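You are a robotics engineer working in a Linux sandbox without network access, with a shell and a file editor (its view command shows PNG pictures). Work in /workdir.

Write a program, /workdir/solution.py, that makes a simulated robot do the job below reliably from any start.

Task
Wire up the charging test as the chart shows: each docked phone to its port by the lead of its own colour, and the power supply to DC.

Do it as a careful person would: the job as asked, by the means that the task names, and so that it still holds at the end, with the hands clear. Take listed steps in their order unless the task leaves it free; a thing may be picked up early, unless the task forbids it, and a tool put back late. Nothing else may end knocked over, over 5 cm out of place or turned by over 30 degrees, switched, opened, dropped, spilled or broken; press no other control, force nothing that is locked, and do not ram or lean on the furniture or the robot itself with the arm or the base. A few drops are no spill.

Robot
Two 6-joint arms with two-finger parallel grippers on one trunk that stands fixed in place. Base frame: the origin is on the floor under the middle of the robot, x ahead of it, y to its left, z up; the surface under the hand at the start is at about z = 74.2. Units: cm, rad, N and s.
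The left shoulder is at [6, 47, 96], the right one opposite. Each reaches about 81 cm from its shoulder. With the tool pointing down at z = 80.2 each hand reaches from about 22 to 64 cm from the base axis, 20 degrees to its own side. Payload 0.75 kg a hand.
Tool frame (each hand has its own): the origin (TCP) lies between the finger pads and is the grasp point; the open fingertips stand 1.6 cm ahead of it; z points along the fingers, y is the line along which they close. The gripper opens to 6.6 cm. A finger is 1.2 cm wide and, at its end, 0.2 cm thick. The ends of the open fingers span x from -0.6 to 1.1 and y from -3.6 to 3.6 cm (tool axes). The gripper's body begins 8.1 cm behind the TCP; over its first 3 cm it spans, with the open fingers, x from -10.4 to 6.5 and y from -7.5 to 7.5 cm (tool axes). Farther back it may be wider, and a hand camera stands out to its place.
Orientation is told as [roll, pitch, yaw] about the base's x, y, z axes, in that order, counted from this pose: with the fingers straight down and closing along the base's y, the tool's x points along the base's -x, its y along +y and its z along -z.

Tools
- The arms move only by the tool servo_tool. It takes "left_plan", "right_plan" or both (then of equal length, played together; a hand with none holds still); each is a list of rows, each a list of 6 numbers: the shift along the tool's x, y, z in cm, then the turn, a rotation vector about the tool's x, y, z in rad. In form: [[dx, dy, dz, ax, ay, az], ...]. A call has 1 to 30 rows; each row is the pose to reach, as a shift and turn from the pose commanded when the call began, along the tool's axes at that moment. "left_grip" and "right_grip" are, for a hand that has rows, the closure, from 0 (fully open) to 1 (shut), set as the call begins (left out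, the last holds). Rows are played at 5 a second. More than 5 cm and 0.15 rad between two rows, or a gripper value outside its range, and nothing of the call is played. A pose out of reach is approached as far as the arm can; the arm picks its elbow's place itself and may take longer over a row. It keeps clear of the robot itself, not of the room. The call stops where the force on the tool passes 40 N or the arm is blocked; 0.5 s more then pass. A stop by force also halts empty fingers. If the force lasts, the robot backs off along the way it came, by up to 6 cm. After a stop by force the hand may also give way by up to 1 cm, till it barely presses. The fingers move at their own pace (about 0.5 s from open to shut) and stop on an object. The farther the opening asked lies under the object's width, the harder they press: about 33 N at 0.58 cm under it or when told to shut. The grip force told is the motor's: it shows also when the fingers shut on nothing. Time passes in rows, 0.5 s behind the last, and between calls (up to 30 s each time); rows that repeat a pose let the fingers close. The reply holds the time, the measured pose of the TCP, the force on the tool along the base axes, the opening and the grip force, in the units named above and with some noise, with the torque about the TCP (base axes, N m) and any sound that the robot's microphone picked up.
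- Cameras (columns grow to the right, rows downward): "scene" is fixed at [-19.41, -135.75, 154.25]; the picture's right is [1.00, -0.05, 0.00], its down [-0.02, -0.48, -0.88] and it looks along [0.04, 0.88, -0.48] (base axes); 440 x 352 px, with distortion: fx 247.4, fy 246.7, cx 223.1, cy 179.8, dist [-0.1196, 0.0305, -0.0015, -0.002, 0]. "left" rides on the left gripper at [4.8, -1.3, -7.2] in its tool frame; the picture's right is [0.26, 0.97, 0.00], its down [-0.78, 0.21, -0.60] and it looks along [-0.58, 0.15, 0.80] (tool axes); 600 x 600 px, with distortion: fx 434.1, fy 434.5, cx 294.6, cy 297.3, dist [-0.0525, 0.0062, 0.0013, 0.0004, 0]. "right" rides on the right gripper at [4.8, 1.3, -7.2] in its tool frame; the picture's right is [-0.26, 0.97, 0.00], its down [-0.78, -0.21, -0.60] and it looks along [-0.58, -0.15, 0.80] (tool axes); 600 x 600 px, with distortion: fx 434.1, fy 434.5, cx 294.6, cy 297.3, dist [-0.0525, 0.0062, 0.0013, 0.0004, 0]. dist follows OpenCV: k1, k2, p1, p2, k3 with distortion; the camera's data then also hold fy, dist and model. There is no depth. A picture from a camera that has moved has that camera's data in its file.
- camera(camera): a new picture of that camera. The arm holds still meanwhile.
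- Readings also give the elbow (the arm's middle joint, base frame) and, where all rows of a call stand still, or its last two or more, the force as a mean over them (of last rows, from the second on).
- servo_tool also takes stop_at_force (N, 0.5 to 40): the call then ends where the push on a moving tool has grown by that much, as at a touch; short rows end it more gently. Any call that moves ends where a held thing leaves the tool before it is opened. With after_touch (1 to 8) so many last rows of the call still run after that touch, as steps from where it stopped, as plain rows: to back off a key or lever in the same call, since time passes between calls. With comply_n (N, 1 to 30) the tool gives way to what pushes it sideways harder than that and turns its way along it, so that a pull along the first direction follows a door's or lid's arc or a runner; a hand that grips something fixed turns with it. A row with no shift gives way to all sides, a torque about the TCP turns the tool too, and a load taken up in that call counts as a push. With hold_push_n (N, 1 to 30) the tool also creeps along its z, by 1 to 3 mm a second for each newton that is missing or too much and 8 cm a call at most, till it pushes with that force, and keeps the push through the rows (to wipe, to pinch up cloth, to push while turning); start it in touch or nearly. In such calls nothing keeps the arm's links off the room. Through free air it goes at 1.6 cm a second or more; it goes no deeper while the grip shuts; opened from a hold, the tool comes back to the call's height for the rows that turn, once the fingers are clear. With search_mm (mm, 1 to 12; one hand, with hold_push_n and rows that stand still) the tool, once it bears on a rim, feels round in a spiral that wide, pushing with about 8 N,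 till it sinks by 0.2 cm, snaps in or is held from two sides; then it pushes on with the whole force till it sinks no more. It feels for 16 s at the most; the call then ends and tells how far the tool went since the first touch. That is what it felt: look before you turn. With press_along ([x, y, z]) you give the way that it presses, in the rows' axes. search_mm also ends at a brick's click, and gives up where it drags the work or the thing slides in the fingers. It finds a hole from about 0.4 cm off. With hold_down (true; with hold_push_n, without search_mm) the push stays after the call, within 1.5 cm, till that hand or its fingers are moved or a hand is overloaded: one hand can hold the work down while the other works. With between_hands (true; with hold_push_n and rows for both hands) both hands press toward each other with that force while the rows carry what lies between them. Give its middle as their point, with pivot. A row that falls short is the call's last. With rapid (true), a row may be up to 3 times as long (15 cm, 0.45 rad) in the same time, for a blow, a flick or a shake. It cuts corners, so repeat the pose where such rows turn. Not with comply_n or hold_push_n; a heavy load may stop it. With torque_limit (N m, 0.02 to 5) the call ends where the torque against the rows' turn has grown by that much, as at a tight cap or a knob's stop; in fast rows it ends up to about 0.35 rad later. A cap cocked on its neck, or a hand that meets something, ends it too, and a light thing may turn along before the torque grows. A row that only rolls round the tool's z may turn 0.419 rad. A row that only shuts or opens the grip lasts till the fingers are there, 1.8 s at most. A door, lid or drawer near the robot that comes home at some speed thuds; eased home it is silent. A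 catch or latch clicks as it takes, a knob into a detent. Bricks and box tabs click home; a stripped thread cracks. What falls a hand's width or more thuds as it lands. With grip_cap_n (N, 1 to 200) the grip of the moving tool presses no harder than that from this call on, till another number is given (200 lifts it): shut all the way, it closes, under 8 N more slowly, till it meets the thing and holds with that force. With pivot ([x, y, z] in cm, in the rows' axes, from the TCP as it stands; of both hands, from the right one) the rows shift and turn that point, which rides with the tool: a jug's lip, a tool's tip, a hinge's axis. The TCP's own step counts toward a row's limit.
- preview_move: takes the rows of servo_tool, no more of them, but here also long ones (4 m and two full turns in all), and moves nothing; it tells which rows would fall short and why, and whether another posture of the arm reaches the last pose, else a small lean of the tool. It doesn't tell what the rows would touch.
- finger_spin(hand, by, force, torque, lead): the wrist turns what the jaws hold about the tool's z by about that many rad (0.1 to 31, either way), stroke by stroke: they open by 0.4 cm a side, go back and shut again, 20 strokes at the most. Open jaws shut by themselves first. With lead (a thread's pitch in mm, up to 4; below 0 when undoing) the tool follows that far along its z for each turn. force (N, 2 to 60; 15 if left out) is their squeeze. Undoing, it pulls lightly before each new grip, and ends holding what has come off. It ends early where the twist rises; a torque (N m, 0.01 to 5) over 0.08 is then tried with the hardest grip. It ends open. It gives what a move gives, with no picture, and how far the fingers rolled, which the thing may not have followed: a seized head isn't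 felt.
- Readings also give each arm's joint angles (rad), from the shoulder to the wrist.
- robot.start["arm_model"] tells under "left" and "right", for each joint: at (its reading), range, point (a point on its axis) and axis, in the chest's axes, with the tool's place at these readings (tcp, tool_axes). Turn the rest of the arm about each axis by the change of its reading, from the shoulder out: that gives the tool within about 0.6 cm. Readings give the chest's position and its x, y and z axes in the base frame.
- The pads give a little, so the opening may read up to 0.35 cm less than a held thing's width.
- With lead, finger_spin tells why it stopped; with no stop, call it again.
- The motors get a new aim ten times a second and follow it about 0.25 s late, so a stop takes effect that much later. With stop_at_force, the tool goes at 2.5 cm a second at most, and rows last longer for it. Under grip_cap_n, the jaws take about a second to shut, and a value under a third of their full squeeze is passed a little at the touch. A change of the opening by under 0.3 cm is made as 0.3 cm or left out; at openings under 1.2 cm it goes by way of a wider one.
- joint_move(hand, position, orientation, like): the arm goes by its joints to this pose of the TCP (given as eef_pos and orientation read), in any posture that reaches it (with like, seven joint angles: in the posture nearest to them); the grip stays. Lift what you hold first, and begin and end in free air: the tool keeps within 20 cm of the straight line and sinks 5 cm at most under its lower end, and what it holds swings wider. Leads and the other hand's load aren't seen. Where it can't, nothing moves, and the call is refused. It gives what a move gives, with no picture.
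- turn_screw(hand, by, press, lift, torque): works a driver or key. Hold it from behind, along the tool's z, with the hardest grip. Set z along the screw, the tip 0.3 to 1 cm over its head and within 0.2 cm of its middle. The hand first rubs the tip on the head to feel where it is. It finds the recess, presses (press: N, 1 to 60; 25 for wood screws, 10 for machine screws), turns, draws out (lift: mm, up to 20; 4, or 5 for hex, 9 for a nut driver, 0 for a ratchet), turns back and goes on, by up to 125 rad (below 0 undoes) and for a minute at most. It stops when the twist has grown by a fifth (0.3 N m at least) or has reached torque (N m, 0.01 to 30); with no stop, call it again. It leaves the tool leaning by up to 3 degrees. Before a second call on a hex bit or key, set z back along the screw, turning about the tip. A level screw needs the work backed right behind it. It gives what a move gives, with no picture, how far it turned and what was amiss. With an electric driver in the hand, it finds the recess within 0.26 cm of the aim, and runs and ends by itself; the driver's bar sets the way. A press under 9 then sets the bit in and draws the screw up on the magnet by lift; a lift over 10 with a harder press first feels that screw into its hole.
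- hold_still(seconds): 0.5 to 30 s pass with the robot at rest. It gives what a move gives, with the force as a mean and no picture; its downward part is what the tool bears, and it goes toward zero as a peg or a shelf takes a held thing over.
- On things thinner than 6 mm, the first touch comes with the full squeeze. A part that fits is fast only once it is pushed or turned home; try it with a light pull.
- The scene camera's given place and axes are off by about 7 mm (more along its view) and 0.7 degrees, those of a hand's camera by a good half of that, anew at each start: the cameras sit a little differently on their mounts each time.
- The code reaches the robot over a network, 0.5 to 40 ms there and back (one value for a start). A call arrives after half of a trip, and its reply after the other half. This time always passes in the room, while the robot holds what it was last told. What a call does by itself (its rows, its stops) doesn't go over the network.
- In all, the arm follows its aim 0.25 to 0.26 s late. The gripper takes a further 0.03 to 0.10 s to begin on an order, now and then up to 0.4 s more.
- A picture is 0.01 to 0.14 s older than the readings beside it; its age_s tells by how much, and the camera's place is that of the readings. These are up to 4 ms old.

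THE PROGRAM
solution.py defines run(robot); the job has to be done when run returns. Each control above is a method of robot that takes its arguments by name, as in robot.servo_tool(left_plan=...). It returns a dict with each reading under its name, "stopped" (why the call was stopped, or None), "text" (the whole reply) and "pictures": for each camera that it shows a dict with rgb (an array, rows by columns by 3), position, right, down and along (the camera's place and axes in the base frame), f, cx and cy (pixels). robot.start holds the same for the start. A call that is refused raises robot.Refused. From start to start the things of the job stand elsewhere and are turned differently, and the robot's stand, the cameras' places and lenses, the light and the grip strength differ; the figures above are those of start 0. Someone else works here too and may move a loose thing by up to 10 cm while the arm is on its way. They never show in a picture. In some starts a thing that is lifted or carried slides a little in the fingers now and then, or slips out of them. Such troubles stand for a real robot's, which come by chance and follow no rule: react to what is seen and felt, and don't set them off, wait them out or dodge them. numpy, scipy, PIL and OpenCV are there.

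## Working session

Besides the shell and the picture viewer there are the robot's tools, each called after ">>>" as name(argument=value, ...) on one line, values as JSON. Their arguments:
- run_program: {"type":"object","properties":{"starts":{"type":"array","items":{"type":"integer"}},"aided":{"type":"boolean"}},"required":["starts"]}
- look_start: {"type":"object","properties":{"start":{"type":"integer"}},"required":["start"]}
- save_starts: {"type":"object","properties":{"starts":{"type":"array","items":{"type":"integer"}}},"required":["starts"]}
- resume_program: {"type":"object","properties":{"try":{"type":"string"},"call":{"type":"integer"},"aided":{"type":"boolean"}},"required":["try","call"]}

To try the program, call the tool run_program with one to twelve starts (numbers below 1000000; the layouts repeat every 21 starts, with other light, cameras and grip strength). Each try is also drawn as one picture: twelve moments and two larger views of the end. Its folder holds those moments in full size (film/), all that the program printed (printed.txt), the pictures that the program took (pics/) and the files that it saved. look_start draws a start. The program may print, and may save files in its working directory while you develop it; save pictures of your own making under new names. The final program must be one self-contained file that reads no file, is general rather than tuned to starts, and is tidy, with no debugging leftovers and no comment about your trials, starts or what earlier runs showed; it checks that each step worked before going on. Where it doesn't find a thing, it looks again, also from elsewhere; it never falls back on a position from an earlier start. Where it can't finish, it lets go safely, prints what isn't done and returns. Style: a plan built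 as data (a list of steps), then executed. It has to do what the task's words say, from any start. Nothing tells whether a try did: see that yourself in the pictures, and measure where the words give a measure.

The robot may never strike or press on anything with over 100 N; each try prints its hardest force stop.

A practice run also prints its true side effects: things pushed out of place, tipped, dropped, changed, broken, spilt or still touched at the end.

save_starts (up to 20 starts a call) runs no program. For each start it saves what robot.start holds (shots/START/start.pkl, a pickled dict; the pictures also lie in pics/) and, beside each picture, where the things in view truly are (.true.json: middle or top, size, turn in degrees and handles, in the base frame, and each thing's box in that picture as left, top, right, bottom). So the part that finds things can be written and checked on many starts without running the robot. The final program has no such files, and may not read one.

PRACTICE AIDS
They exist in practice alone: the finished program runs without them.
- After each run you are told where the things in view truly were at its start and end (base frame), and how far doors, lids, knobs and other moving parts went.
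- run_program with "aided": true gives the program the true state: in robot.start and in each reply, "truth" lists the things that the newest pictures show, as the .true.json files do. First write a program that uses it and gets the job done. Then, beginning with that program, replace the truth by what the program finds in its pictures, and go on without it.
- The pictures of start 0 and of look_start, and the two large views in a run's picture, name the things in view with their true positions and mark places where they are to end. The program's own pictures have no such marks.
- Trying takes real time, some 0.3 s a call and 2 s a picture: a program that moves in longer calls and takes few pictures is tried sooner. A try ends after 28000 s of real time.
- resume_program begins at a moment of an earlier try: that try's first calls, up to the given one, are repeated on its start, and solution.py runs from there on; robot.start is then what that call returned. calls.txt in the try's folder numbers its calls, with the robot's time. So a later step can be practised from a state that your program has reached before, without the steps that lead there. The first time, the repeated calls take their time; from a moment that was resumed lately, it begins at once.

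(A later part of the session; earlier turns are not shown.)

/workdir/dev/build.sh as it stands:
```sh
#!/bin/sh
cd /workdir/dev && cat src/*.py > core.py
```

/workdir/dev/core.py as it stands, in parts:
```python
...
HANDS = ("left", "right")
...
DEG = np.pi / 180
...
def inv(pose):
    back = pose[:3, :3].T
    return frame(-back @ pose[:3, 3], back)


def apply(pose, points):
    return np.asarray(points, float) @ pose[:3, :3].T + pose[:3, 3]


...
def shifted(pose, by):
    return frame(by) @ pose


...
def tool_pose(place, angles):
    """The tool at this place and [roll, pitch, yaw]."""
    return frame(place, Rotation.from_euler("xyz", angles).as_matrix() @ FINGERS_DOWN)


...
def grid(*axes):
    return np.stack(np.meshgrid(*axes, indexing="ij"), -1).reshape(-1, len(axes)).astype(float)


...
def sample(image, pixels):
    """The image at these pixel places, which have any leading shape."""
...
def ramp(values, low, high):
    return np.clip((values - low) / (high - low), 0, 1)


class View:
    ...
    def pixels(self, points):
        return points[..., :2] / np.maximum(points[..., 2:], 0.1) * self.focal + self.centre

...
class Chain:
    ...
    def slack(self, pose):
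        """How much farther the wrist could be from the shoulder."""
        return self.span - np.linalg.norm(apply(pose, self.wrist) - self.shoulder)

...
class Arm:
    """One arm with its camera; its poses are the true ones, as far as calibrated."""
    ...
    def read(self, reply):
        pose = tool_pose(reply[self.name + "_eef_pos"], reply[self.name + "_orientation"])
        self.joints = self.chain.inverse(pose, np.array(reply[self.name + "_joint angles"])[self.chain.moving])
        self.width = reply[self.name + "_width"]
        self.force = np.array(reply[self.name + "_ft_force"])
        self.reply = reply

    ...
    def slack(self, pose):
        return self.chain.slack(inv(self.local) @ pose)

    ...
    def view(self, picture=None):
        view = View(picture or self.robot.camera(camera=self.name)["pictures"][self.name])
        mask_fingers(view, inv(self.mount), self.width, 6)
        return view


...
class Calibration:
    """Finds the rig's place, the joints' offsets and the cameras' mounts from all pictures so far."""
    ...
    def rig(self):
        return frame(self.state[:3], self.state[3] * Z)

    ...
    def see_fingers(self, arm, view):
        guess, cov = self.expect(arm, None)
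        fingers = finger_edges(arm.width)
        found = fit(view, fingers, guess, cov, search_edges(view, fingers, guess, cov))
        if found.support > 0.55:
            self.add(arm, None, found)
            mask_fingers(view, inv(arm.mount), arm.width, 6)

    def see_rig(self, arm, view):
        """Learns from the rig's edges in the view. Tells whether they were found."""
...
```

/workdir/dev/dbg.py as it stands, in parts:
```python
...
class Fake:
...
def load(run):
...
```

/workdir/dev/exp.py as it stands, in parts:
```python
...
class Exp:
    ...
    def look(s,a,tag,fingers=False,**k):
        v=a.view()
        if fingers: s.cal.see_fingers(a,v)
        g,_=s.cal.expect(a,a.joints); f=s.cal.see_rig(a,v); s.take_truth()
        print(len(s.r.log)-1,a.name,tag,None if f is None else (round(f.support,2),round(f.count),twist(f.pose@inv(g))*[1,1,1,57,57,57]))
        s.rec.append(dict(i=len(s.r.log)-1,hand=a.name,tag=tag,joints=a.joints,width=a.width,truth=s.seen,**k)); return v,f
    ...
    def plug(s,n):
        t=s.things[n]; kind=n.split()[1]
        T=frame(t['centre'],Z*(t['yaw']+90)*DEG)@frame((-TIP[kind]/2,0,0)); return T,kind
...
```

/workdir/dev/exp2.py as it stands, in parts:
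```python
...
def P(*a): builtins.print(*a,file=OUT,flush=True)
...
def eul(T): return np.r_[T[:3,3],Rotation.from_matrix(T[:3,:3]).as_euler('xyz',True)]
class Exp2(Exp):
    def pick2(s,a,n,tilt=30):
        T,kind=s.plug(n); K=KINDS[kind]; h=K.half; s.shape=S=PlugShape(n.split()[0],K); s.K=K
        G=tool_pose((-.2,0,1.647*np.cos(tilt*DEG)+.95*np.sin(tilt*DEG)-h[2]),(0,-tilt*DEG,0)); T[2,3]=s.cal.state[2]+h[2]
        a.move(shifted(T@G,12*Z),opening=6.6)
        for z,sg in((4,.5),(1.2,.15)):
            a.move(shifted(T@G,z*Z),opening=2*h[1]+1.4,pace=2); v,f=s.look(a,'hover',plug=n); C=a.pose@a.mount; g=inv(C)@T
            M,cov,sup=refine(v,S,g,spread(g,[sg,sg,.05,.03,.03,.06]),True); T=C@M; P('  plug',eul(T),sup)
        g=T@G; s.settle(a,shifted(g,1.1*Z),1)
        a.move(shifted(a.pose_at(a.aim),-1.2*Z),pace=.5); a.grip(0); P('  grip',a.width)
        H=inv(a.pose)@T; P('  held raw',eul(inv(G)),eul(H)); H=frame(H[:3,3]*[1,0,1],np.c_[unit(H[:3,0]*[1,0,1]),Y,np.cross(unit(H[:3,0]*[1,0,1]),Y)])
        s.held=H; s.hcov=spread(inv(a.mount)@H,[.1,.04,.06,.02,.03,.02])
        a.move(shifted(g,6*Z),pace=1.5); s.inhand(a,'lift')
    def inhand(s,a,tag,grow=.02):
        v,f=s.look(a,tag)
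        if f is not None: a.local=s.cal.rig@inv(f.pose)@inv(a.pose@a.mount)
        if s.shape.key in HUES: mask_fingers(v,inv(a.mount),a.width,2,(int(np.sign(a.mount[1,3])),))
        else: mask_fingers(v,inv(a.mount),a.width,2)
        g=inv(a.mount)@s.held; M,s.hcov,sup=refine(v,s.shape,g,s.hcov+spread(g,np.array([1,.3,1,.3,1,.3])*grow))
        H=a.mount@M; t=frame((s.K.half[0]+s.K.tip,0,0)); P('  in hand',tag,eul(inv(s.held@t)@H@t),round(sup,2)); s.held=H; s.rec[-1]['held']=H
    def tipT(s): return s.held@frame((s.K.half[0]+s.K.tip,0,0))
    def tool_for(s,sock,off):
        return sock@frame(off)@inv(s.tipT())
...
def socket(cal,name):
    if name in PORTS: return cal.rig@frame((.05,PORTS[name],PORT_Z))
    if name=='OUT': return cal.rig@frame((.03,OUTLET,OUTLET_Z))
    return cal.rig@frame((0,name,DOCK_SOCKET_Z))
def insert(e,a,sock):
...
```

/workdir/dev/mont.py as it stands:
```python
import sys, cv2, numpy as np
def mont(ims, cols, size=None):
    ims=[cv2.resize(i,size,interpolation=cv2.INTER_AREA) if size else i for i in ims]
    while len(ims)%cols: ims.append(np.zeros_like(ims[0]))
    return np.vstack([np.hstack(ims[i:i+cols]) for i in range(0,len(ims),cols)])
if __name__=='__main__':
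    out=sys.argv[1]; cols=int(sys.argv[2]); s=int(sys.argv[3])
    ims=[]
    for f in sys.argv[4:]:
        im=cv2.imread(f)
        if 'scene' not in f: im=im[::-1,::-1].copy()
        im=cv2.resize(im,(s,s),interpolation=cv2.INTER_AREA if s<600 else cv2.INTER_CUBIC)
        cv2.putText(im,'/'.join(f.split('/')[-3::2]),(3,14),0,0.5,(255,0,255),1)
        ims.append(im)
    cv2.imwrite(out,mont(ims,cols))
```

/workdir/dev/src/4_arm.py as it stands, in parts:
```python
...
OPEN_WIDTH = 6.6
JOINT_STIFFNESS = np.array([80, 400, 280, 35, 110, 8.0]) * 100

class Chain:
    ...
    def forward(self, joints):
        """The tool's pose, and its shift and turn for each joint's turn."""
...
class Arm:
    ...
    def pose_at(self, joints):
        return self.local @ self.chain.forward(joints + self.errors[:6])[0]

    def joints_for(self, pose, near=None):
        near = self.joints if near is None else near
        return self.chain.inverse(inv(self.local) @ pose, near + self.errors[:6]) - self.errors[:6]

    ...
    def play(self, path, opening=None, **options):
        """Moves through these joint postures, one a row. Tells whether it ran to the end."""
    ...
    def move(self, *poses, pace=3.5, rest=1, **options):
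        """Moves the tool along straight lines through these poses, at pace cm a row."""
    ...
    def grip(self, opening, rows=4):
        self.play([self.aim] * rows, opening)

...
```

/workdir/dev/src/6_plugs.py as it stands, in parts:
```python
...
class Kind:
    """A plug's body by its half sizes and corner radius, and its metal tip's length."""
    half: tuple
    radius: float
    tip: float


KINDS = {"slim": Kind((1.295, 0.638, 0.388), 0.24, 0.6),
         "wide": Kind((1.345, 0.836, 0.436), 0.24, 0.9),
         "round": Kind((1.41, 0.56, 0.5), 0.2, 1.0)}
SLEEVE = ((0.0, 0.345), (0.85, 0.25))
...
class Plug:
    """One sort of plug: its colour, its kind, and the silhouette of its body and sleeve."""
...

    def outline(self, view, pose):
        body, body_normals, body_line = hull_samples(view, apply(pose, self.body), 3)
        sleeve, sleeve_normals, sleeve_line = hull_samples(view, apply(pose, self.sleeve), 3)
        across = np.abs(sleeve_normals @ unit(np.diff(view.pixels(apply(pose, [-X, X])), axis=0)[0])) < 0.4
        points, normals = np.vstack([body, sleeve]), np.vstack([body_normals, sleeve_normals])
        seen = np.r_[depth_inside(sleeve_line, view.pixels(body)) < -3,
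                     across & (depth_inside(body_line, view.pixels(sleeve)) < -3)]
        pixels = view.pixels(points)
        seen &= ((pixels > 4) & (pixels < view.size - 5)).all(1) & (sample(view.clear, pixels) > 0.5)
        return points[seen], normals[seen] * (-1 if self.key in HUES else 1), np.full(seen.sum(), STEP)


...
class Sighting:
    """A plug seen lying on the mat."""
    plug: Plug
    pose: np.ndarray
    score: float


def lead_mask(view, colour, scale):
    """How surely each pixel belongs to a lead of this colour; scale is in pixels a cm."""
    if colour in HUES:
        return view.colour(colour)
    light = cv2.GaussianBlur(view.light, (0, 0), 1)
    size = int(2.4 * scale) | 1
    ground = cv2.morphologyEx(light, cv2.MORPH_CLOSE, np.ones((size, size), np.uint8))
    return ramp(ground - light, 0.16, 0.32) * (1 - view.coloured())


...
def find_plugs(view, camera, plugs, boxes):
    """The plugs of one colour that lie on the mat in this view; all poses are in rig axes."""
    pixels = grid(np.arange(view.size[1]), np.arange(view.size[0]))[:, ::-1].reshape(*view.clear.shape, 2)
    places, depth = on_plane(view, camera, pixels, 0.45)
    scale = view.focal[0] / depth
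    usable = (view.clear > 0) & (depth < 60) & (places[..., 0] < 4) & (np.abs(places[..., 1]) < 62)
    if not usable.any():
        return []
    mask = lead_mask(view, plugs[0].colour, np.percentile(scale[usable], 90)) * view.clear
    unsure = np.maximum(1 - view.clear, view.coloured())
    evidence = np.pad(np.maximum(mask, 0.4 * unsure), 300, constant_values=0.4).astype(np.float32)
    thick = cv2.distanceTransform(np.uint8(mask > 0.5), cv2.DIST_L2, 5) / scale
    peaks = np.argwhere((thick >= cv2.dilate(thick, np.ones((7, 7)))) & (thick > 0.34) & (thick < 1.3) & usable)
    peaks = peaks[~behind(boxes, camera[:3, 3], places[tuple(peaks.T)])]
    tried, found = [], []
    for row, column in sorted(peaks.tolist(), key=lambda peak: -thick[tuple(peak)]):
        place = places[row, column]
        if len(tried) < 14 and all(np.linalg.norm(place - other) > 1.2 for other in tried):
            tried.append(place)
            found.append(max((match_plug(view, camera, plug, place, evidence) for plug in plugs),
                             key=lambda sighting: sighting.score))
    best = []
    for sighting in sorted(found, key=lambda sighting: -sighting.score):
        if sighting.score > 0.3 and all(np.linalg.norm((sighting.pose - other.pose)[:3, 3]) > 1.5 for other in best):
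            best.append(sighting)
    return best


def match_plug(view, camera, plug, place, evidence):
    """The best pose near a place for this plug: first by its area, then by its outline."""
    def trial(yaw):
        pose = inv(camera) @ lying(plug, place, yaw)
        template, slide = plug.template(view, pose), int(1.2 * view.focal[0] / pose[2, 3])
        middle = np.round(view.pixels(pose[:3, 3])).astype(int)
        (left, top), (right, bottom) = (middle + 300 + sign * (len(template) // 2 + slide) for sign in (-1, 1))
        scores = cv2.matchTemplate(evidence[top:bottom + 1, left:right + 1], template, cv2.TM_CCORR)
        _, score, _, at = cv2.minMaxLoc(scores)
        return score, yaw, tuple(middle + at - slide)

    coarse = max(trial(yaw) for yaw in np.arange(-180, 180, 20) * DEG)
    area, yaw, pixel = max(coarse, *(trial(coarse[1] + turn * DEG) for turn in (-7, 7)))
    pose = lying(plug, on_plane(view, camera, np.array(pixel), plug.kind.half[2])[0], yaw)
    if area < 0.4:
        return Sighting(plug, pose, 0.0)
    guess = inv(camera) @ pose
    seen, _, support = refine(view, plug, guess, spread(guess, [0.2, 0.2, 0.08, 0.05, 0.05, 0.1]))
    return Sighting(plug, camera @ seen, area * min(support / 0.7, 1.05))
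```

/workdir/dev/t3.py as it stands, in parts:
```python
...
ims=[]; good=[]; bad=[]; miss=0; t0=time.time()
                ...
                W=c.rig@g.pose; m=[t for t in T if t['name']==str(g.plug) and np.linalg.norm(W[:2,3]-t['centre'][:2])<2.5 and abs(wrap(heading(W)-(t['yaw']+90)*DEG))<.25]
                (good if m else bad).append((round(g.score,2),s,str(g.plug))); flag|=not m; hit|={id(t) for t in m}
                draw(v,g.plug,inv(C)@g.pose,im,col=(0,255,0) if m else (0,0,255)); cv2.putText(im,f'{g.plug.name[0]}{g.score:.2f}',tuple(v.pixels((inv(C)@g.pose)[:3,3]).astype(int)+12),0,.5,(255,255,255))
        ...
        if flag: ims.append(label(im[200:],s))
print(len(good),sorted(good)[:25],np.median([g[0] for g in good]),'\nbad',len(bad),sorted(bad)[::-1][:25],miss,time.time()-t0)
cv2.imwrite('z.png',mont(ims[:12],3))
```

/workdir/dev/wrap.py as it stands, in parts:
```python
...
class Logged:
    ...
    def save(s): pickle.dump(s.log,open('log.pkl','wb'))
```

View /workdir/dev/z.png

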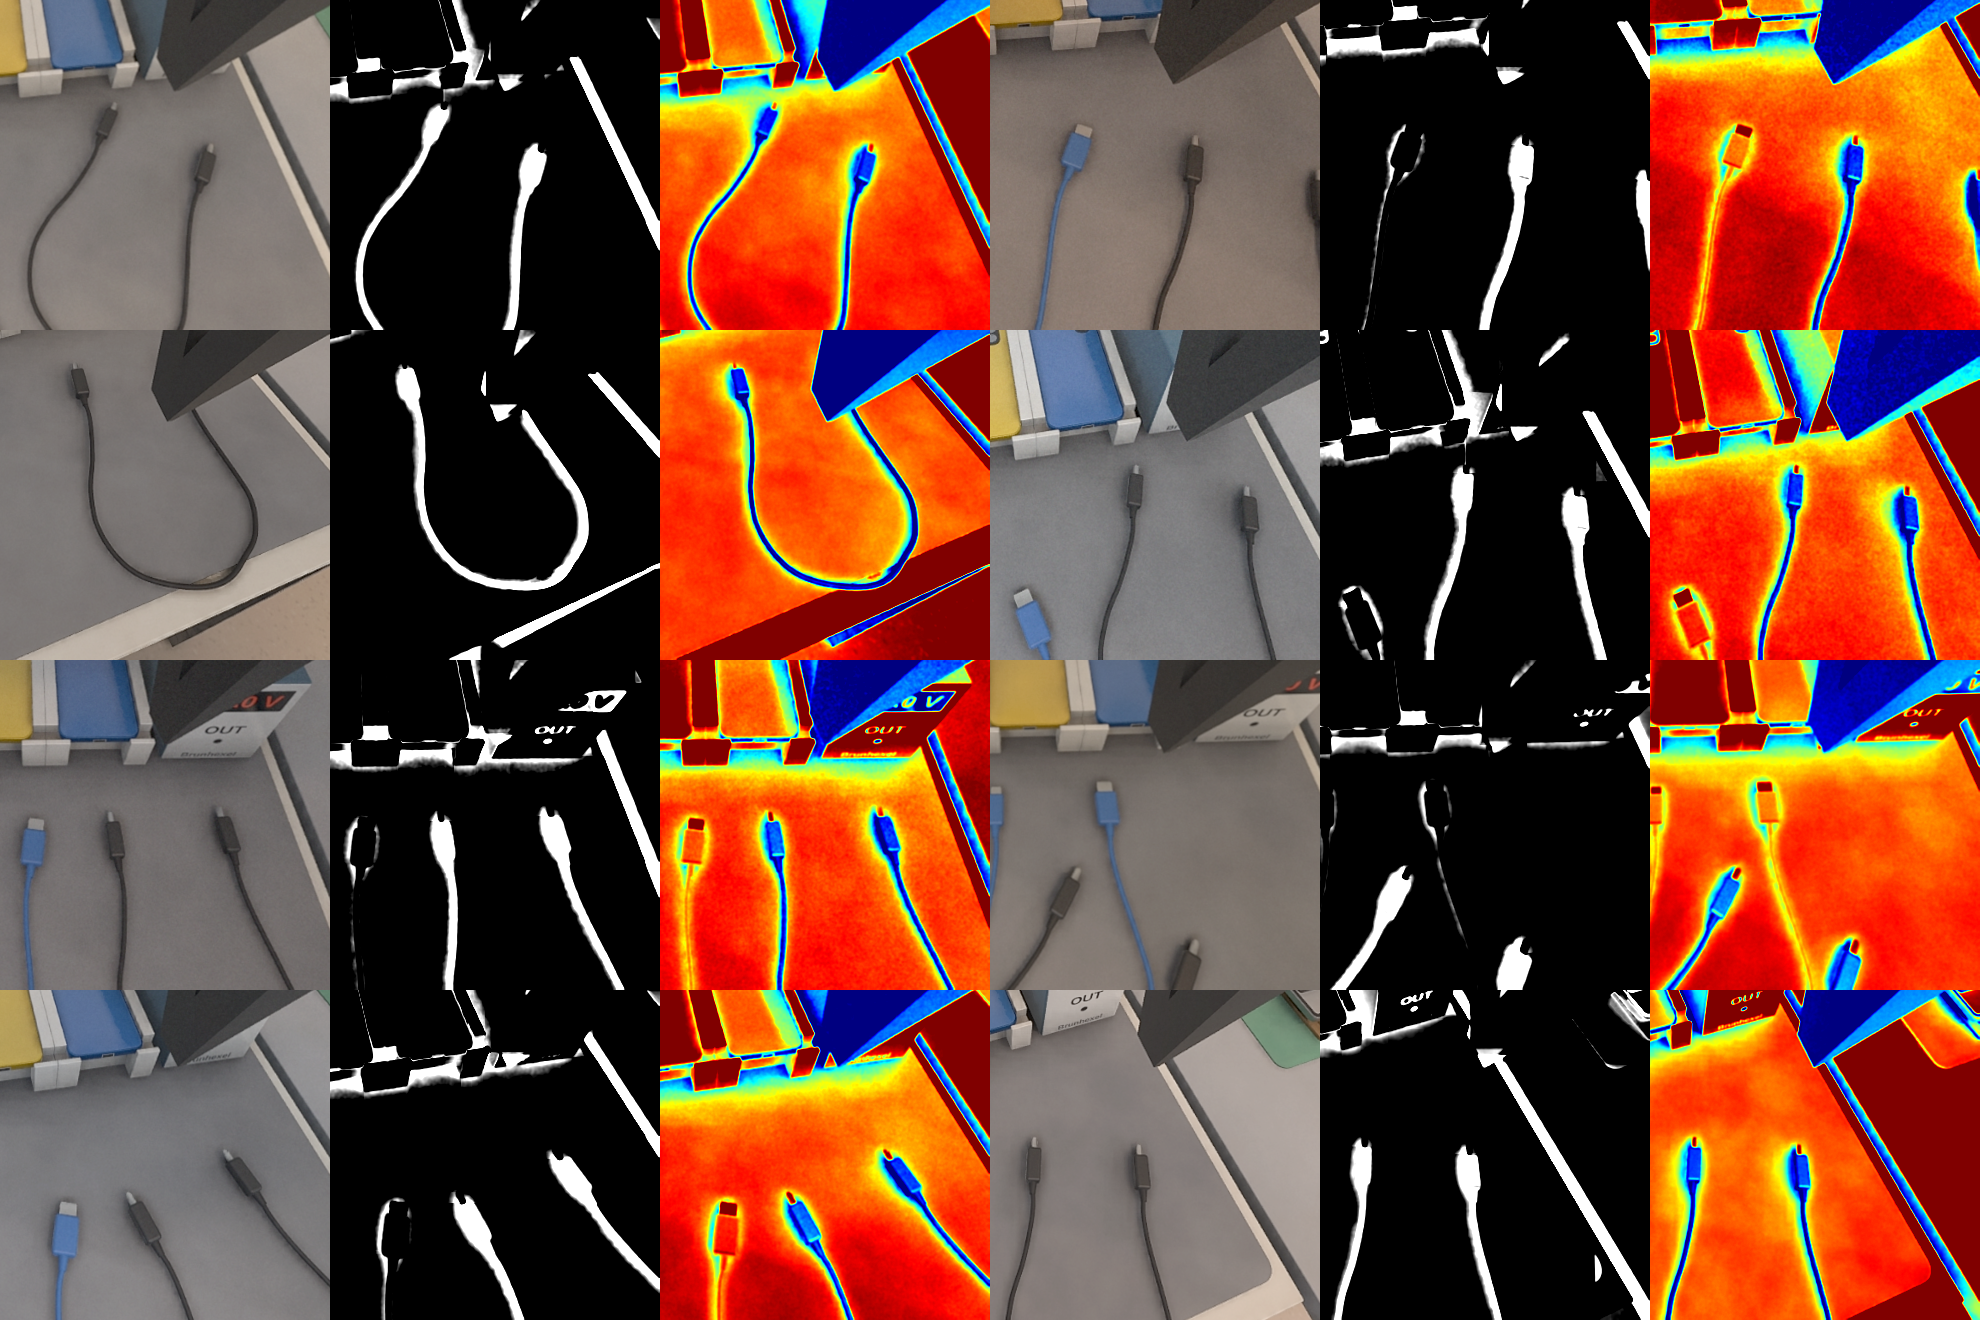

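```bash
cd /workdir/dev; python3 - <<'E'
import re
p='src/6_plugs.py'; s=open(p).read()
s=s.replace('''    """A plug's body by its half sizes and corner radius, and its metal tip's length."""
    half: tuple
    radius: float
    tip: float
''','''    """A plug's body by its half sizes and corner radius, and its metal tip's length and half width."""
    half: tuple
    radius: float
    tip: float
    blade: float
''').replace('0.24, 0.6)','0.24, 0.6, 0.42)').replace('0.24, 0.9)','0.24, 0.9, 0.6)').replace('0.2, 1.0)','0.2, 1.0, 0.27)')
s=s.replace("ramp(ground - light, 0.16, 0.32)","ramp(ground - light, 0.3, 0.5)")
s=s.replace('''    def outline(self, view, pose):
        body, body_n''','''    def shine(self, view, pose):
        """How much lighter the metal tip is than the ground on its lighter side."""
        along = self.kind.half[0] + self.kind.tip * np.array([0.5, 0.65, 0.8])
        points = grid(np.array([-1, 0, 1]) * (self.kind.blade + 0.25), along, [0.1])[:, [1, 0, 2]]
        left, tip, right = sample(view.light, view.pixels(apply(pose, points))).reshape(3, 3).mean(1)
        return tip - max(left, right)

    def outline(self, view, pose):
        body, body_n''')
s=s.replace('''    return Sighting(plug, camera @ seen, area * min(support / 0.7, 1.05))''','''    return Sighting(plug, camera @ seen, area * min(support / 0.7, 1.05), area, support, plug.shine(view, seen))''')
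s=s.replace("    score: float\n","    score: float\n    area: float=0\n    support: float=0\n    shine: float=0\n")
open(p,'w').write(s)
p='t3.py'; s=open(p).read()
s=s.replace("(round(g.score,2),s,str(g.plug))","(round(g.score,2),s,g.plug.colour=='black',g.area,g.support,g.shine)")
s=s[:s.index("print(len(good)")]+'''
good=np.array(good); bad=np.array(bad); pickle.dump((good,bad),open('gb.pkl','wb'))
for b in (0,1):
    for n,A in (('good',good),('bad',bad)):
        A=A[A[:,2]==b]; print(b,n,len(A)); print(np.percentile(A[:,[0,3,4,5]],[0,2,10,50,90,98,100],axis=0).T)
print(miss,time.time()-t0)
cv2.imwrite('z.png',mont(ims[:12],3))
'''
open(p,'w').write(s)
E
sh build.sh; python3 t3.py
```

```text
0 good 309
[[ 0.3   0.46  0.78  0.93  0.97  0.99  0.99]
 [ 0.43  0.52  0.74  0.89  0.93  0.94  0.94]
 [ 0.38  0.63  0.73  0.75  0.76  0.76  0.76]
 [-1.48 -0.32  0.1   0.32  0.44  0.5   0.65]]
0 bad 122
[[ 0.32  0.35  0.39  0.44  0.54  0.62  0.68]
 [ 0.43  0.46  0.57  0.63  0.7   0.77  0.8 ]
 [ 0.4   0.41  0.45  0.48  0.59  0.73  0.76]
 [-4.9  -4.7  -0.43  0.01  0.1   0.55  0.74]]
1 good 75
[[ 0.36  0.4   0.6   0.81  0.88  0.92  0.93]
 [ 0.5   0.51  0.68  0.78  0.84  0.88  0.89]
 [ 0.49  0.5   0.62  0.73  0.75  0.75  0.75]
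 [-0.38 -0.09  0.1   0.3   0.43  0.48  0.51]]
1 bad 260
[[ 0.3   0.3   0.31  0.38  0.47  0.53  0.68]
 [ 0.41  0.42  0.46  0.53  0.64  0.69  0.73]
 [ 0.32  0.35  0.38  0.5   0.6   0.64  0.69]
 [-4.31 -2.4  -1.09 -0.05  0.01  0.08  0.15]]
0 78.60081720352173
```

```bash
cd /workdir/dev; python3 - <<'E'
p='src/6_plugs.py'; s=open(p).read()
s=s.replace('''    return Sighting(plug, camera @ seen, area * min(support / 0.7, 1.05), area, support, plug.shine(view, seen))''','''    tip = 0.75 + 0.25 * ramp(plug.shine(view, seen), 0.03, 0.15)
    return Sighting(plug, camera @ seen, area * min(support / 0.7, 1.05) * tip)''')
s=s.replace("    area: float=0\n    support: float=0\n    shine: float=0\n","")
s=s.replace("sighting.score > 0.3 and","sighting.score > 0.55 and")
open(p,'w').write(s)
p='src/4_arm.py'; s=open(p).read()
s=s.replace("[80, 400, 280, 35, 110, 8.0]","[74, 400, 290, 50, 110, 8.0]")
open(p,'w').write(s)
p='exp2.py'; s=open(p).read()
s=s.replace("PlugShape(n.split()[0],K)","Plug(n.split()[0],kind)")
open(p,'w').write(s)
E
sh build.sh
cat > exp3.py <<'E'
from exp2 import *
def tail(a): return [l[:90] for l in a.reply['text'].split('\n') if not l.startswith(('left','right','t:','chest','stops'))]
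def align(e,a,sock):
    def nudge(d): return a.move(shifted(a.pose_at(a.aim),sock[:3,:3]@d),pace=1,rest=0)
    a.move(e.tool_for(sock,(-4.5,0,0)),pace=1.5); nudge([1.5,0,0]); t=e.tip(a,sock); nudge(np.r_[1.3,-t[1:3,3]])
    e.inhand(a,'peck',.06)
    for i in range(14):
        t=e.tip(a,sock); err=-t[1:3,3]; x=t[0,3]; P('  step',eul(t))
        if x>-.05: break
        nudge(np.r_[.22,np.clip(.5*err,-.12,.12)])
def pusher(e,a,sock):
    t=e.tip(a,sock); base=a.aim; q0=a.joints; x0=t[0,3]; P0=a.pose; f0=a.force@sock[:3,:3]
    def push(F,side=0,up=0,rows=2,turn=(0,0,0)):
        t=e.tip(a,sock)
        T,J=a.chain.forward(a.joints+a.errors[:6]); w=sock[:3,:3]@[F,side,up]; r=(T@e.tipT())[:3,3]-T[:3,3]
        q=a.joints_for(shifted(P0,sock[:3,0]*max(0,t[0,3]-x0)))
        aim=base+q-q0+J.T@np.r_[w,np.cross(r,w)+sock[:3,:3]@turn]/JOINT_STIFFNESS
        n=int(np.linalg.norm((a.pose_at(aim)-a.pose_at(a.aim))[:3,3])/2)+1
        ok=a.play([a.aim+(aim-a.aim)*k/n for k in range(1,n+1)]+[aim]*(rows-1)); t=e.tip(a,sock)
        P('  push',F,side,up,turn,eul(t),a.force@sock[:3,:3]-f0,'gap %.1f'%np.linalg.norm((a.pose_at(aim)-a.pose)[:3,3]),aim-a.joints,a.width,tail(a))
        return ok and 'snap' not in a.reply['text']
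    return push
def finish(e,a,sock):
    e.look(a,'pushed')
    a.play([a.aim+(a.joints-a.aim)*k/4 for k in (1,2,3,4,4)]); P('  relaxed',eul(e.tip(a,sock)),a.force@sock[:3,:3]); e.inhand(a,'relaxed',.2)
    a.grip(a.width+.8); e.look(a,'open'); a.move(shifted(a.pose_at(a.aim),3*Z),shifted(a.pose,8*Z-4*sock[:3,0]),pace=1.5); a.grip(6.6); e.look(a,'after')
    P([(t['name'],apply(inv(sock),t['centre']),t['yaw'],t['tilt']) for t in e.seen if 'plug' in t['name'] and np.linalg.norm(apply(inv(sock),t['centre']))<5])
E
cat > ../solution.py <<'E'
import sys; sys.path.insert(0,'/workdir/dev')
from exp3 import *
def run(robot):
    e=Exp2(robot)
    try:
        y=e.cal.state[1]
        h,n,sn=('right','red wide plug','2') if y<-3 else ('left','yellow wide plug','1') if y<5 else ('right','black round plug0','OUT')
        a=e.arms[h]; e.pick2(a,n); sock=socket(e.cal,sn); a.move(e.tool_for(sock,(-5,0,3)),pace=2.5); align(e,a,sock); push=pusher(e,a,sock)
        g=1 if h=='right' else -1
        for F,side,rows in [(4,0,2),(8,0,2),(12,0,2),(15,0,2),(15,0,15),(17,0,2),(17,0,15),(19,2,2),(21,4,2),(23,6,2),(25,8,2),(27,10,2),(29,12,2)]:
            if not push(F,g*side if y<-3 else 0,0,rows): break
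        finish(e,a,sock)
    finally: e.save()
E
```

```text
(no output)
```

>>> run_program(starts=[0,4,9], aided=true)

```text
start 0: the program ran to its end; ended at 69 s after 58 calls; force stops 0; side effects: none; picture: runs/015_start0/film.png
truly, at the start (base frame, cm): red lead middle [38.0, -4.5, 74.4]; red slim plug middle [49.9, -3.6, 74.6], turned -108.0 degrees; red wide plug middle [47.2, -12.2, 74.6], turned -108.0 degrees; green lead middle [35.2, 26.4, 74.4]; green slim plug middle [46.9, 28.8, 74.6], turned -100.0 degrees; green wide plug middle [45.4, 20.0, 74.6], turned -100.0 degrees; yellow lead middle [31.2, 4.6, 74.3]; yellow slim plug middle [43.2, 5.4, 74.6], turned -109.0 degrees; yellow wide plug middle [40.0, -3.4, 74.7], turned -107.0 degrees; blue lead middle [28.0, -13.7, 74.3]; blue slim plug middle [38.3, -7.6, 74.6], turned -83.0 degrees; blue wide plug middle [39.5, -16.7, 74.6], turned -82.0 degrees; black lead middle [35.1, -27.1, 74.4]; black round plug middle [46.5, -30.9, 74.7], turned -131.0 degrees; black round plug middle [40.7, -37.7, 74.7], turned -131.0 degrees; docked phone middle [58.7, -21.9, 77.6], turned -97.0 degrees
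truly, at the end (base frame, cm): red lead middle [40.8, -2.3, 75.1]; red slim plug middle [49.9, -3.6, 74.6], turned -108.0 degrees; red wide plug middle [53.0, -3.1, 77.4], turned -96.0 degrees; green lead middle [35.2, 26.4, 74.4]; green slim plug middle [46.9, 28.8, 74.6], turned -100.0 degrees; green wide plug middle [45.4, 20.0, 74.6], turned -100.0 degrees; yellow lead middle [31.2, 4.6, 74.3]; yellow slim plug middle [43.2, 5.4, 74.6], turned -109.0 degrees; blue lead middle [29.4, -11.6, 74.4]; black lead middle [35.1, -27.1, 74.4]; docked phone middle [62.3, 6.9, 77.6], turned -97.0 degrees; docked phone middle [58.7, -21.9, 77.6], turned -97.0 degrees; docked phone middle [63.4, 15.8, 77.6], turned -97.0 degrees; docked phone middle [57.6, -30.8, 77.6], turned -97.0 degrees; short parts rest middle [49.6, 43.7, 74.8], turned -97.0 degrees; phone battery middle [52.8, 40.7, 75.7], turned -97.0 degrees

start 4: the program ran to its end; ended at 66 s after 57 calls; force stops 0; side effects: none; picture: runs/015_start4/film.png
truly, at the start (base frame, cm): red lead middle [31.8, 11.9, 74.5]; red slim plug middle [43.7, 10.2, 74.6], turned -121.0 degrees; red wide plug middle [39.1, 2.5, 74.6], turned -121.0 degrees; green lead middle [39.0, 36.6, 74.4]; green slim plug middle [50.4, 40.1, 74.6], turned -95.0 degrees; green wide plug middle [49.7, 31.1, 74.6], turned -95.0 degrees; yellow lead middle [32.2, 19.0, 74.5]; yellow slim plug middle [42.1, 25.9, 74.6], turned -79.0 degrees; yellow wide plug middle [43.9, 17.1, 74.7], turned -78.0 degrees; blue lead middle [30.4, -3.3, 74.4]; blue slim plug middle [42.2, -3.2, 74.6], turned -112.0 degrees; blue wide plug middle [39.0, -11.6, 74.6], turned -112.0 degrees; black lead middle [26.1, -19.9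, 74.4]; black round plug middle [37.9, -17.8, 74.7], turned -102.0 degrees; black round plug middle [36.0, -26.6, 74.7], turned -102.0 degrees; docked phone middle [53.8, -11.7, 77.6], turned -104.0 degrees
truly, at the end (base frame, cm): yellow lead middle [36.3, 16.9, 75.1]; yellow wide plug middle [51.2, 11.1, 77.4], turned -104.0 degrees; black lead middle [26.1, -19.9, 74.4]; black round plug middle [36.0, -26.6, 74.7], turned -102.0 degrees; docked phone middle [60.8, 16.4, 77.6], turned -104.0 degrees; docked phone middle [62.9, 25.2, 77.6], turned -104.0 degrees; docked phone middle [53.8, -11.7, 77.6], turned -104.0 degrees; freshly glued phone middle [30.7, -54.9, 76.1], turned -104.0 degrees; lilac back glass middle [40.4, -57.3, 75.7], turned -104.0 degrees; ribbed wooden rest middle [40.4, -57.3, 74.9], turned -104.0 degrees; end stop middle [27.7, -65.0, 75.0], turned -104.0 degrees; docked phone middle [51.6, -20.4, 77.6], turned -104.0 degrees; wiring chart middle [78.1, -3.2, 87.3], turned -104.0 degrees; end stop middle [35.9, -67.0, 75.0], turned -104.0 degrees; windowed silicone pad middle [50.1, -59.7, 75.8], turned -104.0 degrees; phone battery middle [55.3, 51.2, 75.7], turned -104.0 degrees

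start 9: the program ran to its end; ended at 67 s after 59 calls; force stops 0; side effects: none; picture: runs/015_start9/film.png
truly, at the start (base frame, cm): red lead middle [34.6, 7.5, 74.5]; red slim plug middle [46.7, 10.7, 74.6], turned -106.0 degrees; red wide plug middle [44.4, 2.0, 74.6], turned -106.0 degrees; green lead middle [24.1, 26.7, 74.0]; green slim plug middle [35.2, 30.8, 74.6], turned -92.0 degrees; green wide plug middle [35.0, 21.8, 74.6], turned -92.0 degrees; yellow lead middle [26.8, 7.2, 74.3]; yellow slim plug middle [36.7, 13.8, 74.6], turned -79.0 degrees; yellow wide plug middle [38.6, 5.0, 74.6], turned -79.0 degrees; blue lead middle [33.0, -7.7, 74.4]; blue slim plug middle [44.5, -4.4, 74.6], turned -96.0 degrees; blue wide plug middle [43.6, -13.4, 74.6], turned -96.0 degrees; black lead middle [34.8, -19.6, 74.4]; black round plug middle [46.7, -17.9, 74.7], turned -104.0 degrees; black round plug middle [44.5, -26.6, 74.7], turned -104.0 degrees; docked phone middle [58.1, 20.8, 77.6], turned -89.0 degrees
truly, at the end (base frame, cm): green slim plug middle [35.2, 30.8, 74.6], turned -92.0 degrees; green wide plug middle [35.0, 21.8, 74.6], turned -92.0 degrees; yellow slim plug middle [36.7, 13.8, 74.6], turned -79.0 degrees; black lead middle [37.3, -24.4, 75.2]; black round plug middle [50.4, -27.3, 77.4], turned -89.0 degrees; docked phone middle [58.4, -17.2, 77.6], turned -89.0 degrees; docked phone middle [58.3, -8.2, 77.6], turned -89.0 degrees; phone battery middle [44.2, 53.1, 75.7], turned -89.0 degrees; freshly glued phone middle [46.7, -55.8, 76.1], turned -89.0 degrees; short parts rest middle [40.6, 55.7, 74.8], turned -89.0 degrees; lilac back glass middle [56.7, -55.7, 75.7], turned -89.0 degrees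; ribbed wooden rest middle [56.7, -55.7, 74.9], turned -89.0 degrees; windowed silicone pad middle [66.6, -55.6, 75.8], turned -89.0 degrees; docked phone middle [58.0, 29.8, 77.6], turned -89.0 degrees; end stop middle [46.2, -66.3, 75.0], turned -89.0 degrees; docked phone middle [58.1, 20.8, 77.6], turned -89.0 degrees
```

```bash
cd /workdir; for s in 0 4 9; do grep -A60 "in hand peck" runs/015_start$s/out.txt | cut -c1-230; echo; done
```

```text
  in hand peck [-0.02  0.    0.03 -0.06 -0.5   0.06] 0.75
  step [-1.5  -0.05  0.04 -0.04 -0.71 -0.16]
  step [-1.5   0.01  0.13 -0.04 -0.71 -0.16]
  step [-1.22  0.06  0.01 -0.04 -0.72 -0.16]
  step [-1.04  0.09  0.02  0.06 -0.73 -0.16]
  step [-0.86  0.08  0.02  0.06 -0.73 -0.16]
  step [-0.59 -0.05 -0.03 -0.04 -0.73 -0.11]
  step [-0.48  0.12  0.03 -0.04 -0.74 -0.11]
  step [-0.24  0.03 -0.02 -0.04 -0.74 -0.11]
  step [-0.05  0.01  0.01 -0.04 -0.63 -0.11]
  push 4 0 0 (0, 0, 0) [ 0.13 -0.01  0.01 -0.28 -0.52 -0.03] [-0.55  3.86 -0.6 ] gap 1.8 [-0.03 -0.01  0.02 -0.01 -0.02  0.01] 1.59 []
  push 8 0 0 (0, 0, 0) [ 0.25  0.01  0.02 -0.43 -0.75  0.28] [-7.8   2.12  0.9 ] gap 3.8 [-0.06 -0.01  0.01 -0.02 -0.02  0.01] 1.59 []
  push 12 0 0 (0, 0, 0) [ 0.34 -0.02 -0.   -0.72 -0.75  0.51] [-11.34   0.6   -1.7 ] gap 5.6 [-0.08 -0.01  0.01 -0.03 -0.02  0.01] 1.59 []
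  push 15 0 0 (0, 0, 0) [ 0.55  0.01 -0.02 -0.44 -1.04  0.57] [-6.55 10.52  1.7 ] gap 7.0 [-0.1  -0.01  0.   -0.03 -0.01  0.01] 1.59 []
  push 15 0 0 (0, 0, 0) [ 0.71 -0.04 -0.   -0.53 -1.1   0.91] [-9.4   5.55 -1.6 ] gap 7.0 [-0.1  -0.   -0.01 -0.03 -0.    0.01] 1.59 []
  push 17 0 0 (0, 0, 0) [ 0.73 -0.04 -0.02 -0.63 -1.04  0.74] [-15.04   2.08  -2.2 ] gap 8.0 [-0.12 -0.   -0.01 -0.04 -0.01  0.  ] 1.59 []
  push 17 0 0 (0, 0, 0) [ 0.88 -0.03  0.01 -0.78 -1.16  0.88] [-12.15   3.22  -1.5 ] gap 8.0 [-0.12 -0.01 -0.   -0.04 -0.01  0.01] 1.59 ['heard: snap']
51 right pushed (np.float64(0.61), 51, array([ 0.03,  0.01,  0.02,  0.03,  0.04, -0.04]))
  relaxed [ 0.85 -0.04  0.04 -1.23 -1.02  0.47] [-6.32 -8.89  2.7 ]
53 right relaxed (np.float64(0.61), 52, array([ 0.01, -0.01,  0.  ,  0.03,  0.04,  0.01]))
  in hand relaxed [-0.18  0.04 -0.01  0.3   2.45  0.28] 0.7
55 right open (np.float64(0.56), 45, array([ 0.02, -0.01, -0.01, -0.01,  0.06,  0.01]))
58 right after (np.float64(0.63), 111, array([-0.01,  0.01,  0.01,  0.01, -0.  ,  0.01]))
[('red slim plug', array([-3.76, -1.24, -2.56]), -108.0, 90), ('red wide plug', array([-0.74, -0.39,  0.24]), -96.0, 91)]

  in hand peck [-0.01  0.02  0.05  0.61 -0.95  0.49] 0.71
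  step [-1.92  0.09  0.12  0.7  -0.99  0.49]
  step [-1.76 -0.   -0.06  0.7  -0.98  0.6 ]
  step [-1.49  0.05  0.01  0.7  -0.99  0.6 ]
  step [-1.31 -0.02  0.06  0.7  -0.99  0.48]
  step [-1.04  0.04 -0.04  0.7  -0.99  0.6 ]
  step [-0.86 -0.03 -0.03  0.7  -1.    0.59]
  step [-0.57 -0.03 -0.06  0.6  -1.    0.54]
  step [-0.35  0.   -0.    0.7  -1.    0.59]
  step [-0.17 -0.04  0.04  0.7  -1.    0.59]
  step [-0.02 -0.12  0.03  0.7  -0.89  0.47]
  push 4 0 0 (0, 0, 0) [ 0.15  0.01  0.02  0.95 -0.9   0.32] [-1.94 -1.72 -0.7 ] gap 0.9 [-0.02  0.   -0.01 -0.   -0.01  0.  ] 1.59 []
  push 8 0 0 (0, 0, 0) [ 0.25 -0.02  0.05  0.85 -1.02  0.27] [-2.6  -3.22 -2.3 ] gap 1.8 [-0.03  0.   -0.02 -0.01 -0.01 -0.  ] 1.59 []
  push 12 0 0 (0, 0, 0) [ 0.37 -0.02  0.04  1.1  -1.02  0.11] [-7.13 -2.81 -3.3 ] gap 2.6 [-0.04  0.   -0.02 -0.01 -0.02 -0.  ] 1.59 []
  push 15 0 0 (0, 0, 0) [ 0.63 -0.03  0.06  0.95 -1.14  0.03] [-8.49 -3.15 -4.9 ] gap 3.2 [-0.05 -0.   -0.02 -0.02 -0.02  0.  ] 1.59 []
  push 15 0 0 (0, 0, 0) [ 0.83 -0.02  0.05  0.75 -1.14 -0.02] [-9.87 -2.15 -3.5 ] gap 3.2 [-0.05  0.   -0.03 -0.02 -0.01  0.  ] 1.59 ['heard: snap']
50 left pushed (np.float64(0.6), 53, array([ 0.03,  0.02,  0.01, -0.02,  0.  , -0.07]))
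  relaxed [ 0.84 -0.    0.06  0.95 -1.03  0.11] [-1.43  1.6   1.6 ]
52 left relaxed (np.float64(0.6), 54, array([ 0.01,  0.  , -0.01, -0.01, -0.04, -0.07]))
  in hand relaxed [-0.24 -0.06 -0.01 -0.56  3.11 -0.59] 0.71
54 left open (np.float64(0.56), 53, array([ 0.  ,  0.01,  0.01, -0.02, -0.02, -0.03]))
57 left after (np.float64(0.67), 136, array([ 0.02,  0.02, -0.02,  0.02, -0.  , -0.  ]))
[('yellow wide plug', array([-1.2 ,  0.08,  0.2 ]), -104.0, 91)]

  in hand peck [-0.02  0.03  0.02  1.1   0.08  0.31] 0.68
  step [-2.1  -0.01  0.06  1.58  0.2   0.35]
  step [-1.87  0.1   0.04  1.63  0.19  0.38]
  step [-1.68 -0.04 -0.02  1.58  0.29  0.24]
  step [-1.46  0.05 -0.01  1.69  0.17  0.35]
  step [-1.21  0.07 -0.01  1.64  0.15  0.38]
  step [-0.96  0.01  0.01  1.74  0.14  0.32]
  step [-0.74  0.07  0.05  1.74  0.12  0.49]
  step [-0.57  0.01 -0.13  1.69  0.12  0.35]
  step [-0.27 -0.01 -0.01  1.74  0.09  0.55]
  step [-0.09 -0.04  0.06  1.74  0.09  0.38]
  step [ 0.13 -0.01 -0.02  1.74  0.18  0.38]
  push 4 0 0 (0, 0, 0) [ 0.3  -0.01 -0.02  1.74  0.07  0.38] [ 0.83  2.49 -0.8 ] gap 0.8 [-0.01  0.01 -0.01 -0.02  0.    0.  ] 1.08 []
  push 8 0 0 (0, 0, 0) [ 0.42 -0.01 -0.04  1.73  0.32  0.55] [-3.7   0.44 -0.5 ] gap 1.4 [-0.02  0.   -0.02 -0.04  0.    0.02] 1.08 []
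  push 12 0 0 (0, 0, 0) [ 0.53 -0.   -0.02  1.59  0.31  0.98] [-8.29  0.99 -1.3 ] gap 2.0 [-0.03  0.   -0.02 -0.04  0.    0.03] 1.08 []
  push 15 0 0 (0, 0, 0) [ 0.66 -0.02 -0.04  1.84  0.2   0.6 ] [-12.39   1.23  -1.2 ] gap 2.5 [-0.04  0.   -0.03 -0.04  0.    0.02] 1.08 []
  push 15 0 0 (0, 0, 0) [ 0.69 -0.02 -0.05  1.84  0.2   0.6 ] [-13.31  -0.56   0.1 ] gap 2.6 [-0.04  0.   -0.03 -0.03  0.    0.01] 1.08 []
  push 17 0 0 (0, 0, 0) [ 0.97  0.01 -0.05  1.83  0.34  0.83] [-10.49   1.11  -2.5 ] gap 2.7 [-0.04 -0.   -0.02 -0.06 -0.    0.04] 1.08 ['heard: snap']
52 right pushed (np.float64(0.43), 21, array([ 0.01,  0.05,  0.05, -0.01,  0.  ,  0.01]))
  relaxed [ 0.97 -0.02 -0.07  2.19  0.53  0.54] [-1.62 -1.48  5.1 ]
54 right relaxed (np.float64(0.45), 23, array([0.01, 0.03, 0.03, 0.  , 0.01, 0.03]))
  in hand relaxed [-0.07  0.03 -0.02  0.47  1.62  0.09] 0.69
56 right open (np.float64(0.46), 24, array([ 0.  ,  0.03,  0.02,  0.  , -0.01,  0.02]))
59 right after (np.float64(0.63), 81, array([ 0.01,  0.02,  0.02,  0.01, -0.02, -0.  ]))
[('black round plug', array([-1.02, -0.23,  0.19]), -89.0, 89)]
```

```bash
cd /workdir/dev; cat > t5.py <<'E'
from dbg import *
R=[]
for s in range(21):
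    st=pickle.load(open(f'../shots/{s}/start.pkl','rb')); r=Fake(st); arms=[Arm(r,h) for h in HANDS]; c=Calibration(arms)
    for a in arms:
        v=a.view(st['pictures'][a.name]); c.see_fingers(a,v); c.see_rig(a,v)
    if s==0: print(arms[0].chain.limits.T,arms[0].chain.wrist,arms[0].chain.span,arms[0].chain.zero,arms[0].chain.shoulder, arms[0].chain.axes)
    out=[]
    for y in (7,3.5,0,-3.5,-7):
        T=c.rig@tool_pose((-1.5,y,4.6),(0,-30*DEG,0)); sl=[a.slack(T) for a in arms]; out.append('%5.1f%s'%(max(sl),'LR'[int(np.argmax(sl))]))
    print(s,c.state[:4]*[1,1,1,57.3],*out)
E
python3 t5.py; ls ../runs/005_start0/pics | head -40
```

```text
[[-3.05 -1.82  0.03 -3.05 -1.83 -3.05]
 [ 3.05  1.22  3.11  3.05  2.2   3.05]] [ -0.01  -0.01 -19.97] 60.58826116391134 [0.95 0.49 0.97 0.   1.7  0.94] [ 6.   46.99 95.99] [[ 0.    0.   -1.  ]
 [ 0.81  0.58  0.  ]
 [ 0.81  0.58  0.  ]
 [-0.58  0.81 -0.11]
 [ 0.81  0.58 -0.  ]
 [ 0.01 -0.01  1.  ]]
0 [52.65 -6.45 74.11 -7.43]   2.8L   2.7R   5.7R   8.6R  11.4R
1 [53.01  3.63 74.16 -8.36]  10.1L   8.0L   5.7L   3.4L   3.5R
2 [54.61  9.36 74.16  8.13]  12.0L   9.3L   6.5L   3.6L   0.6L
3 [ 53.8  -13.19  74.2   -6.66]   4.4R   7.2R  10.0R  12.6R  15.2R
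4 [ 50.07   4.27  74.15 -13.23]  12.7L  10.8L   8.7L   6.5L   4.2L
5 [ 51.18  -9.54  74.17 -10.79]   2.3R   5.4R   8.4R  11.5R  14.4R
6 [ 54.38 -11.05  74.18  -5.16]   2.8R   5.6R   8.3R  10.9R  13.5R
7 [48.25 10.76 74.07  1.76]  18.0L  15.5L  12.8L  10.0L   7.1L
8 [50.33 -6.91 74.15 -2.01]   3.5L   5.6R   8.4R  11.2R  13.8R
9 [50.25  6.46 74.1   0.51]  13.7L  11.1L   8.4L   5.6L   3.8R
10 [51.06 -4.13 74.14 -8.26]   5.7L   3.2L   4.8R   7.8R  10.8R
11 [50.54  6.62 74.13 -2.69]  13.7L  11.3L   8.8L   6.2L   3.4L
12 [ 56.29 -14.82  74.11 -10.12]   3.1R   6.0R   8.7R  11.4R  14.0R
13 [ 51.52  -6.49  74.27 -10.64]   3.6L   2.8R   5.9R   9.0R  12.0R
14 [51.39 14.86 74.14  4.63]  18.2L  15.8L  13.2L  10.5L   7.7L
15 [53.07  4.06 74.15 10.8 ]   9.1L   6.1L   3.0L   2.3R   4.5R
16 [49.9   2.43 74.09  4.89]  10.6L   7.7L   4.7L   5.0R   7.5R
17 [50.55 -2.87 74.14  4.13]   6.0L   3.4R   6.1R   8.6R  11.1R
18 [53.52  8.63 74.18  6.24]  12.5L   9.8L   7.0L   4.1L   1.2L
19 [ 57.1  -13.88  74.15  -7.28]   2.5R   5.3R   7.9R  10.5R  12.9R
20 [52.44 -0.21 74.17 -3.39]   7.5L   5.0L   2.4L   4.5R   7.4R
000_left.json
000_left.png
000_right.json
000_right.png
000_scene.json
000_scene.png
007_right.json
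007_right.png
010_right.json
010_right.png
011_left.json
011_left.png
017_right.json
017_right.png
018_left.json
018_left.png
020_right.json
020_right.png
021_left.json
021_left.png
024_right.json
024_right.png
025_left.json
025_left.png
029_right.json
029_right.png
030_left.json
030_left.png
035_right.json
035_right.png
036_left.json
036_left.png
```

```bash
cd /workdir/dev; python3 - <<'E'
import pickle
log=pickle.load(open('../runs/015_start0/log.pkl','rb'))
for n,k,o in log:
    if 'snap' in o['text']: print(o.keys()); print(o['text']); print({k:v for k,v in o.items() if 'hear' in k or 'sound' in k})
print([ (n,o['t']) for n,k,o in log[:14]])
E
cat ../runs/015_start0/calls.txt | head -8 | cut -c1-200; ls ../runs/015_start0
```

```text
dict_keys(['stopped', 'text', 't', 'left_eef_pos', 'left_orientation', 'left_ft_force', 'left_mean force', 'left_moment', 'left_width', 'left_grasp_force', 'left_joint angles', 'left_elbow', 'right_eef_pos', 'right_orientation', 'right_ft_force', 'right_mean force', 'right_moment', 'right_width', 'right_grasp_force', 'right_joint angles', 'right_elbow', "right joints allow a turn about the tool's z of", 'chest position', 'chest axes', 'heard', 'truth', 'pictures'])
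t: 61.6
left_eef_pos: [30.44, 42.23, 99.93]
left_orientation: [0.009, -0.033, -0.051]
left_ft_force: [2.5, -1.3, 0.6]
left_mean force: [2.84, -0.83, 0.4]
left_moment: [0.01, -0.09, 0.06]
left_width: 6.59
left_grasp_force: 0.0
left_joint angles: [0.204, -0.363, 0.0, 2.143, -0.014, 1.328, 0.155]
left_elbow: [0.99, 47.99, 126.2]
right_eef_pos: [52.46, -3.14, 78.77]
right_orientation: [0.002, -0.564, -0.122]
right_ft_force: [-16.5, -1.2, -1.8]
right_mean force: [-17.07, -1.18, -2.29]
right_moment: [0.03, 0.22, -0.04]
right_width: 1.59
right_grasp_force: 33.0
right_joint angles: [0.899, 1.072, 0.0, 0.82, -0.565, 1.009, 1.271]
right_elbow: [24.21, -24.1, 105.11]
right joints allow a turn about the tool's z of: [1.745, -4.189]
chest position: [-0.03, 0.0, 95.99]
chest axes: [[1.0, 0.0, 0.0002], [0.0, 1.0, -0.0001], [-0.0002, 0.0001, 1.0]]
heard: snap
{'heard': 'snap'}
1 3.2 s servo_tool
2 5.1 s servo_tool
3 7.1 s servo_tool
4 7.1 s camera
5 9.2 s servo_tool
6 9.2 s camera
7 11.0 s servo_tool
8 11.1 s camera
calls.txt
film
film.png
log.pkl
out.txt
pics
printed.txt
rec.pkl
solution.pyTraceback (most recent call last):
  File "<stdin>", line 5, in <module>
KeyError: 't'
```

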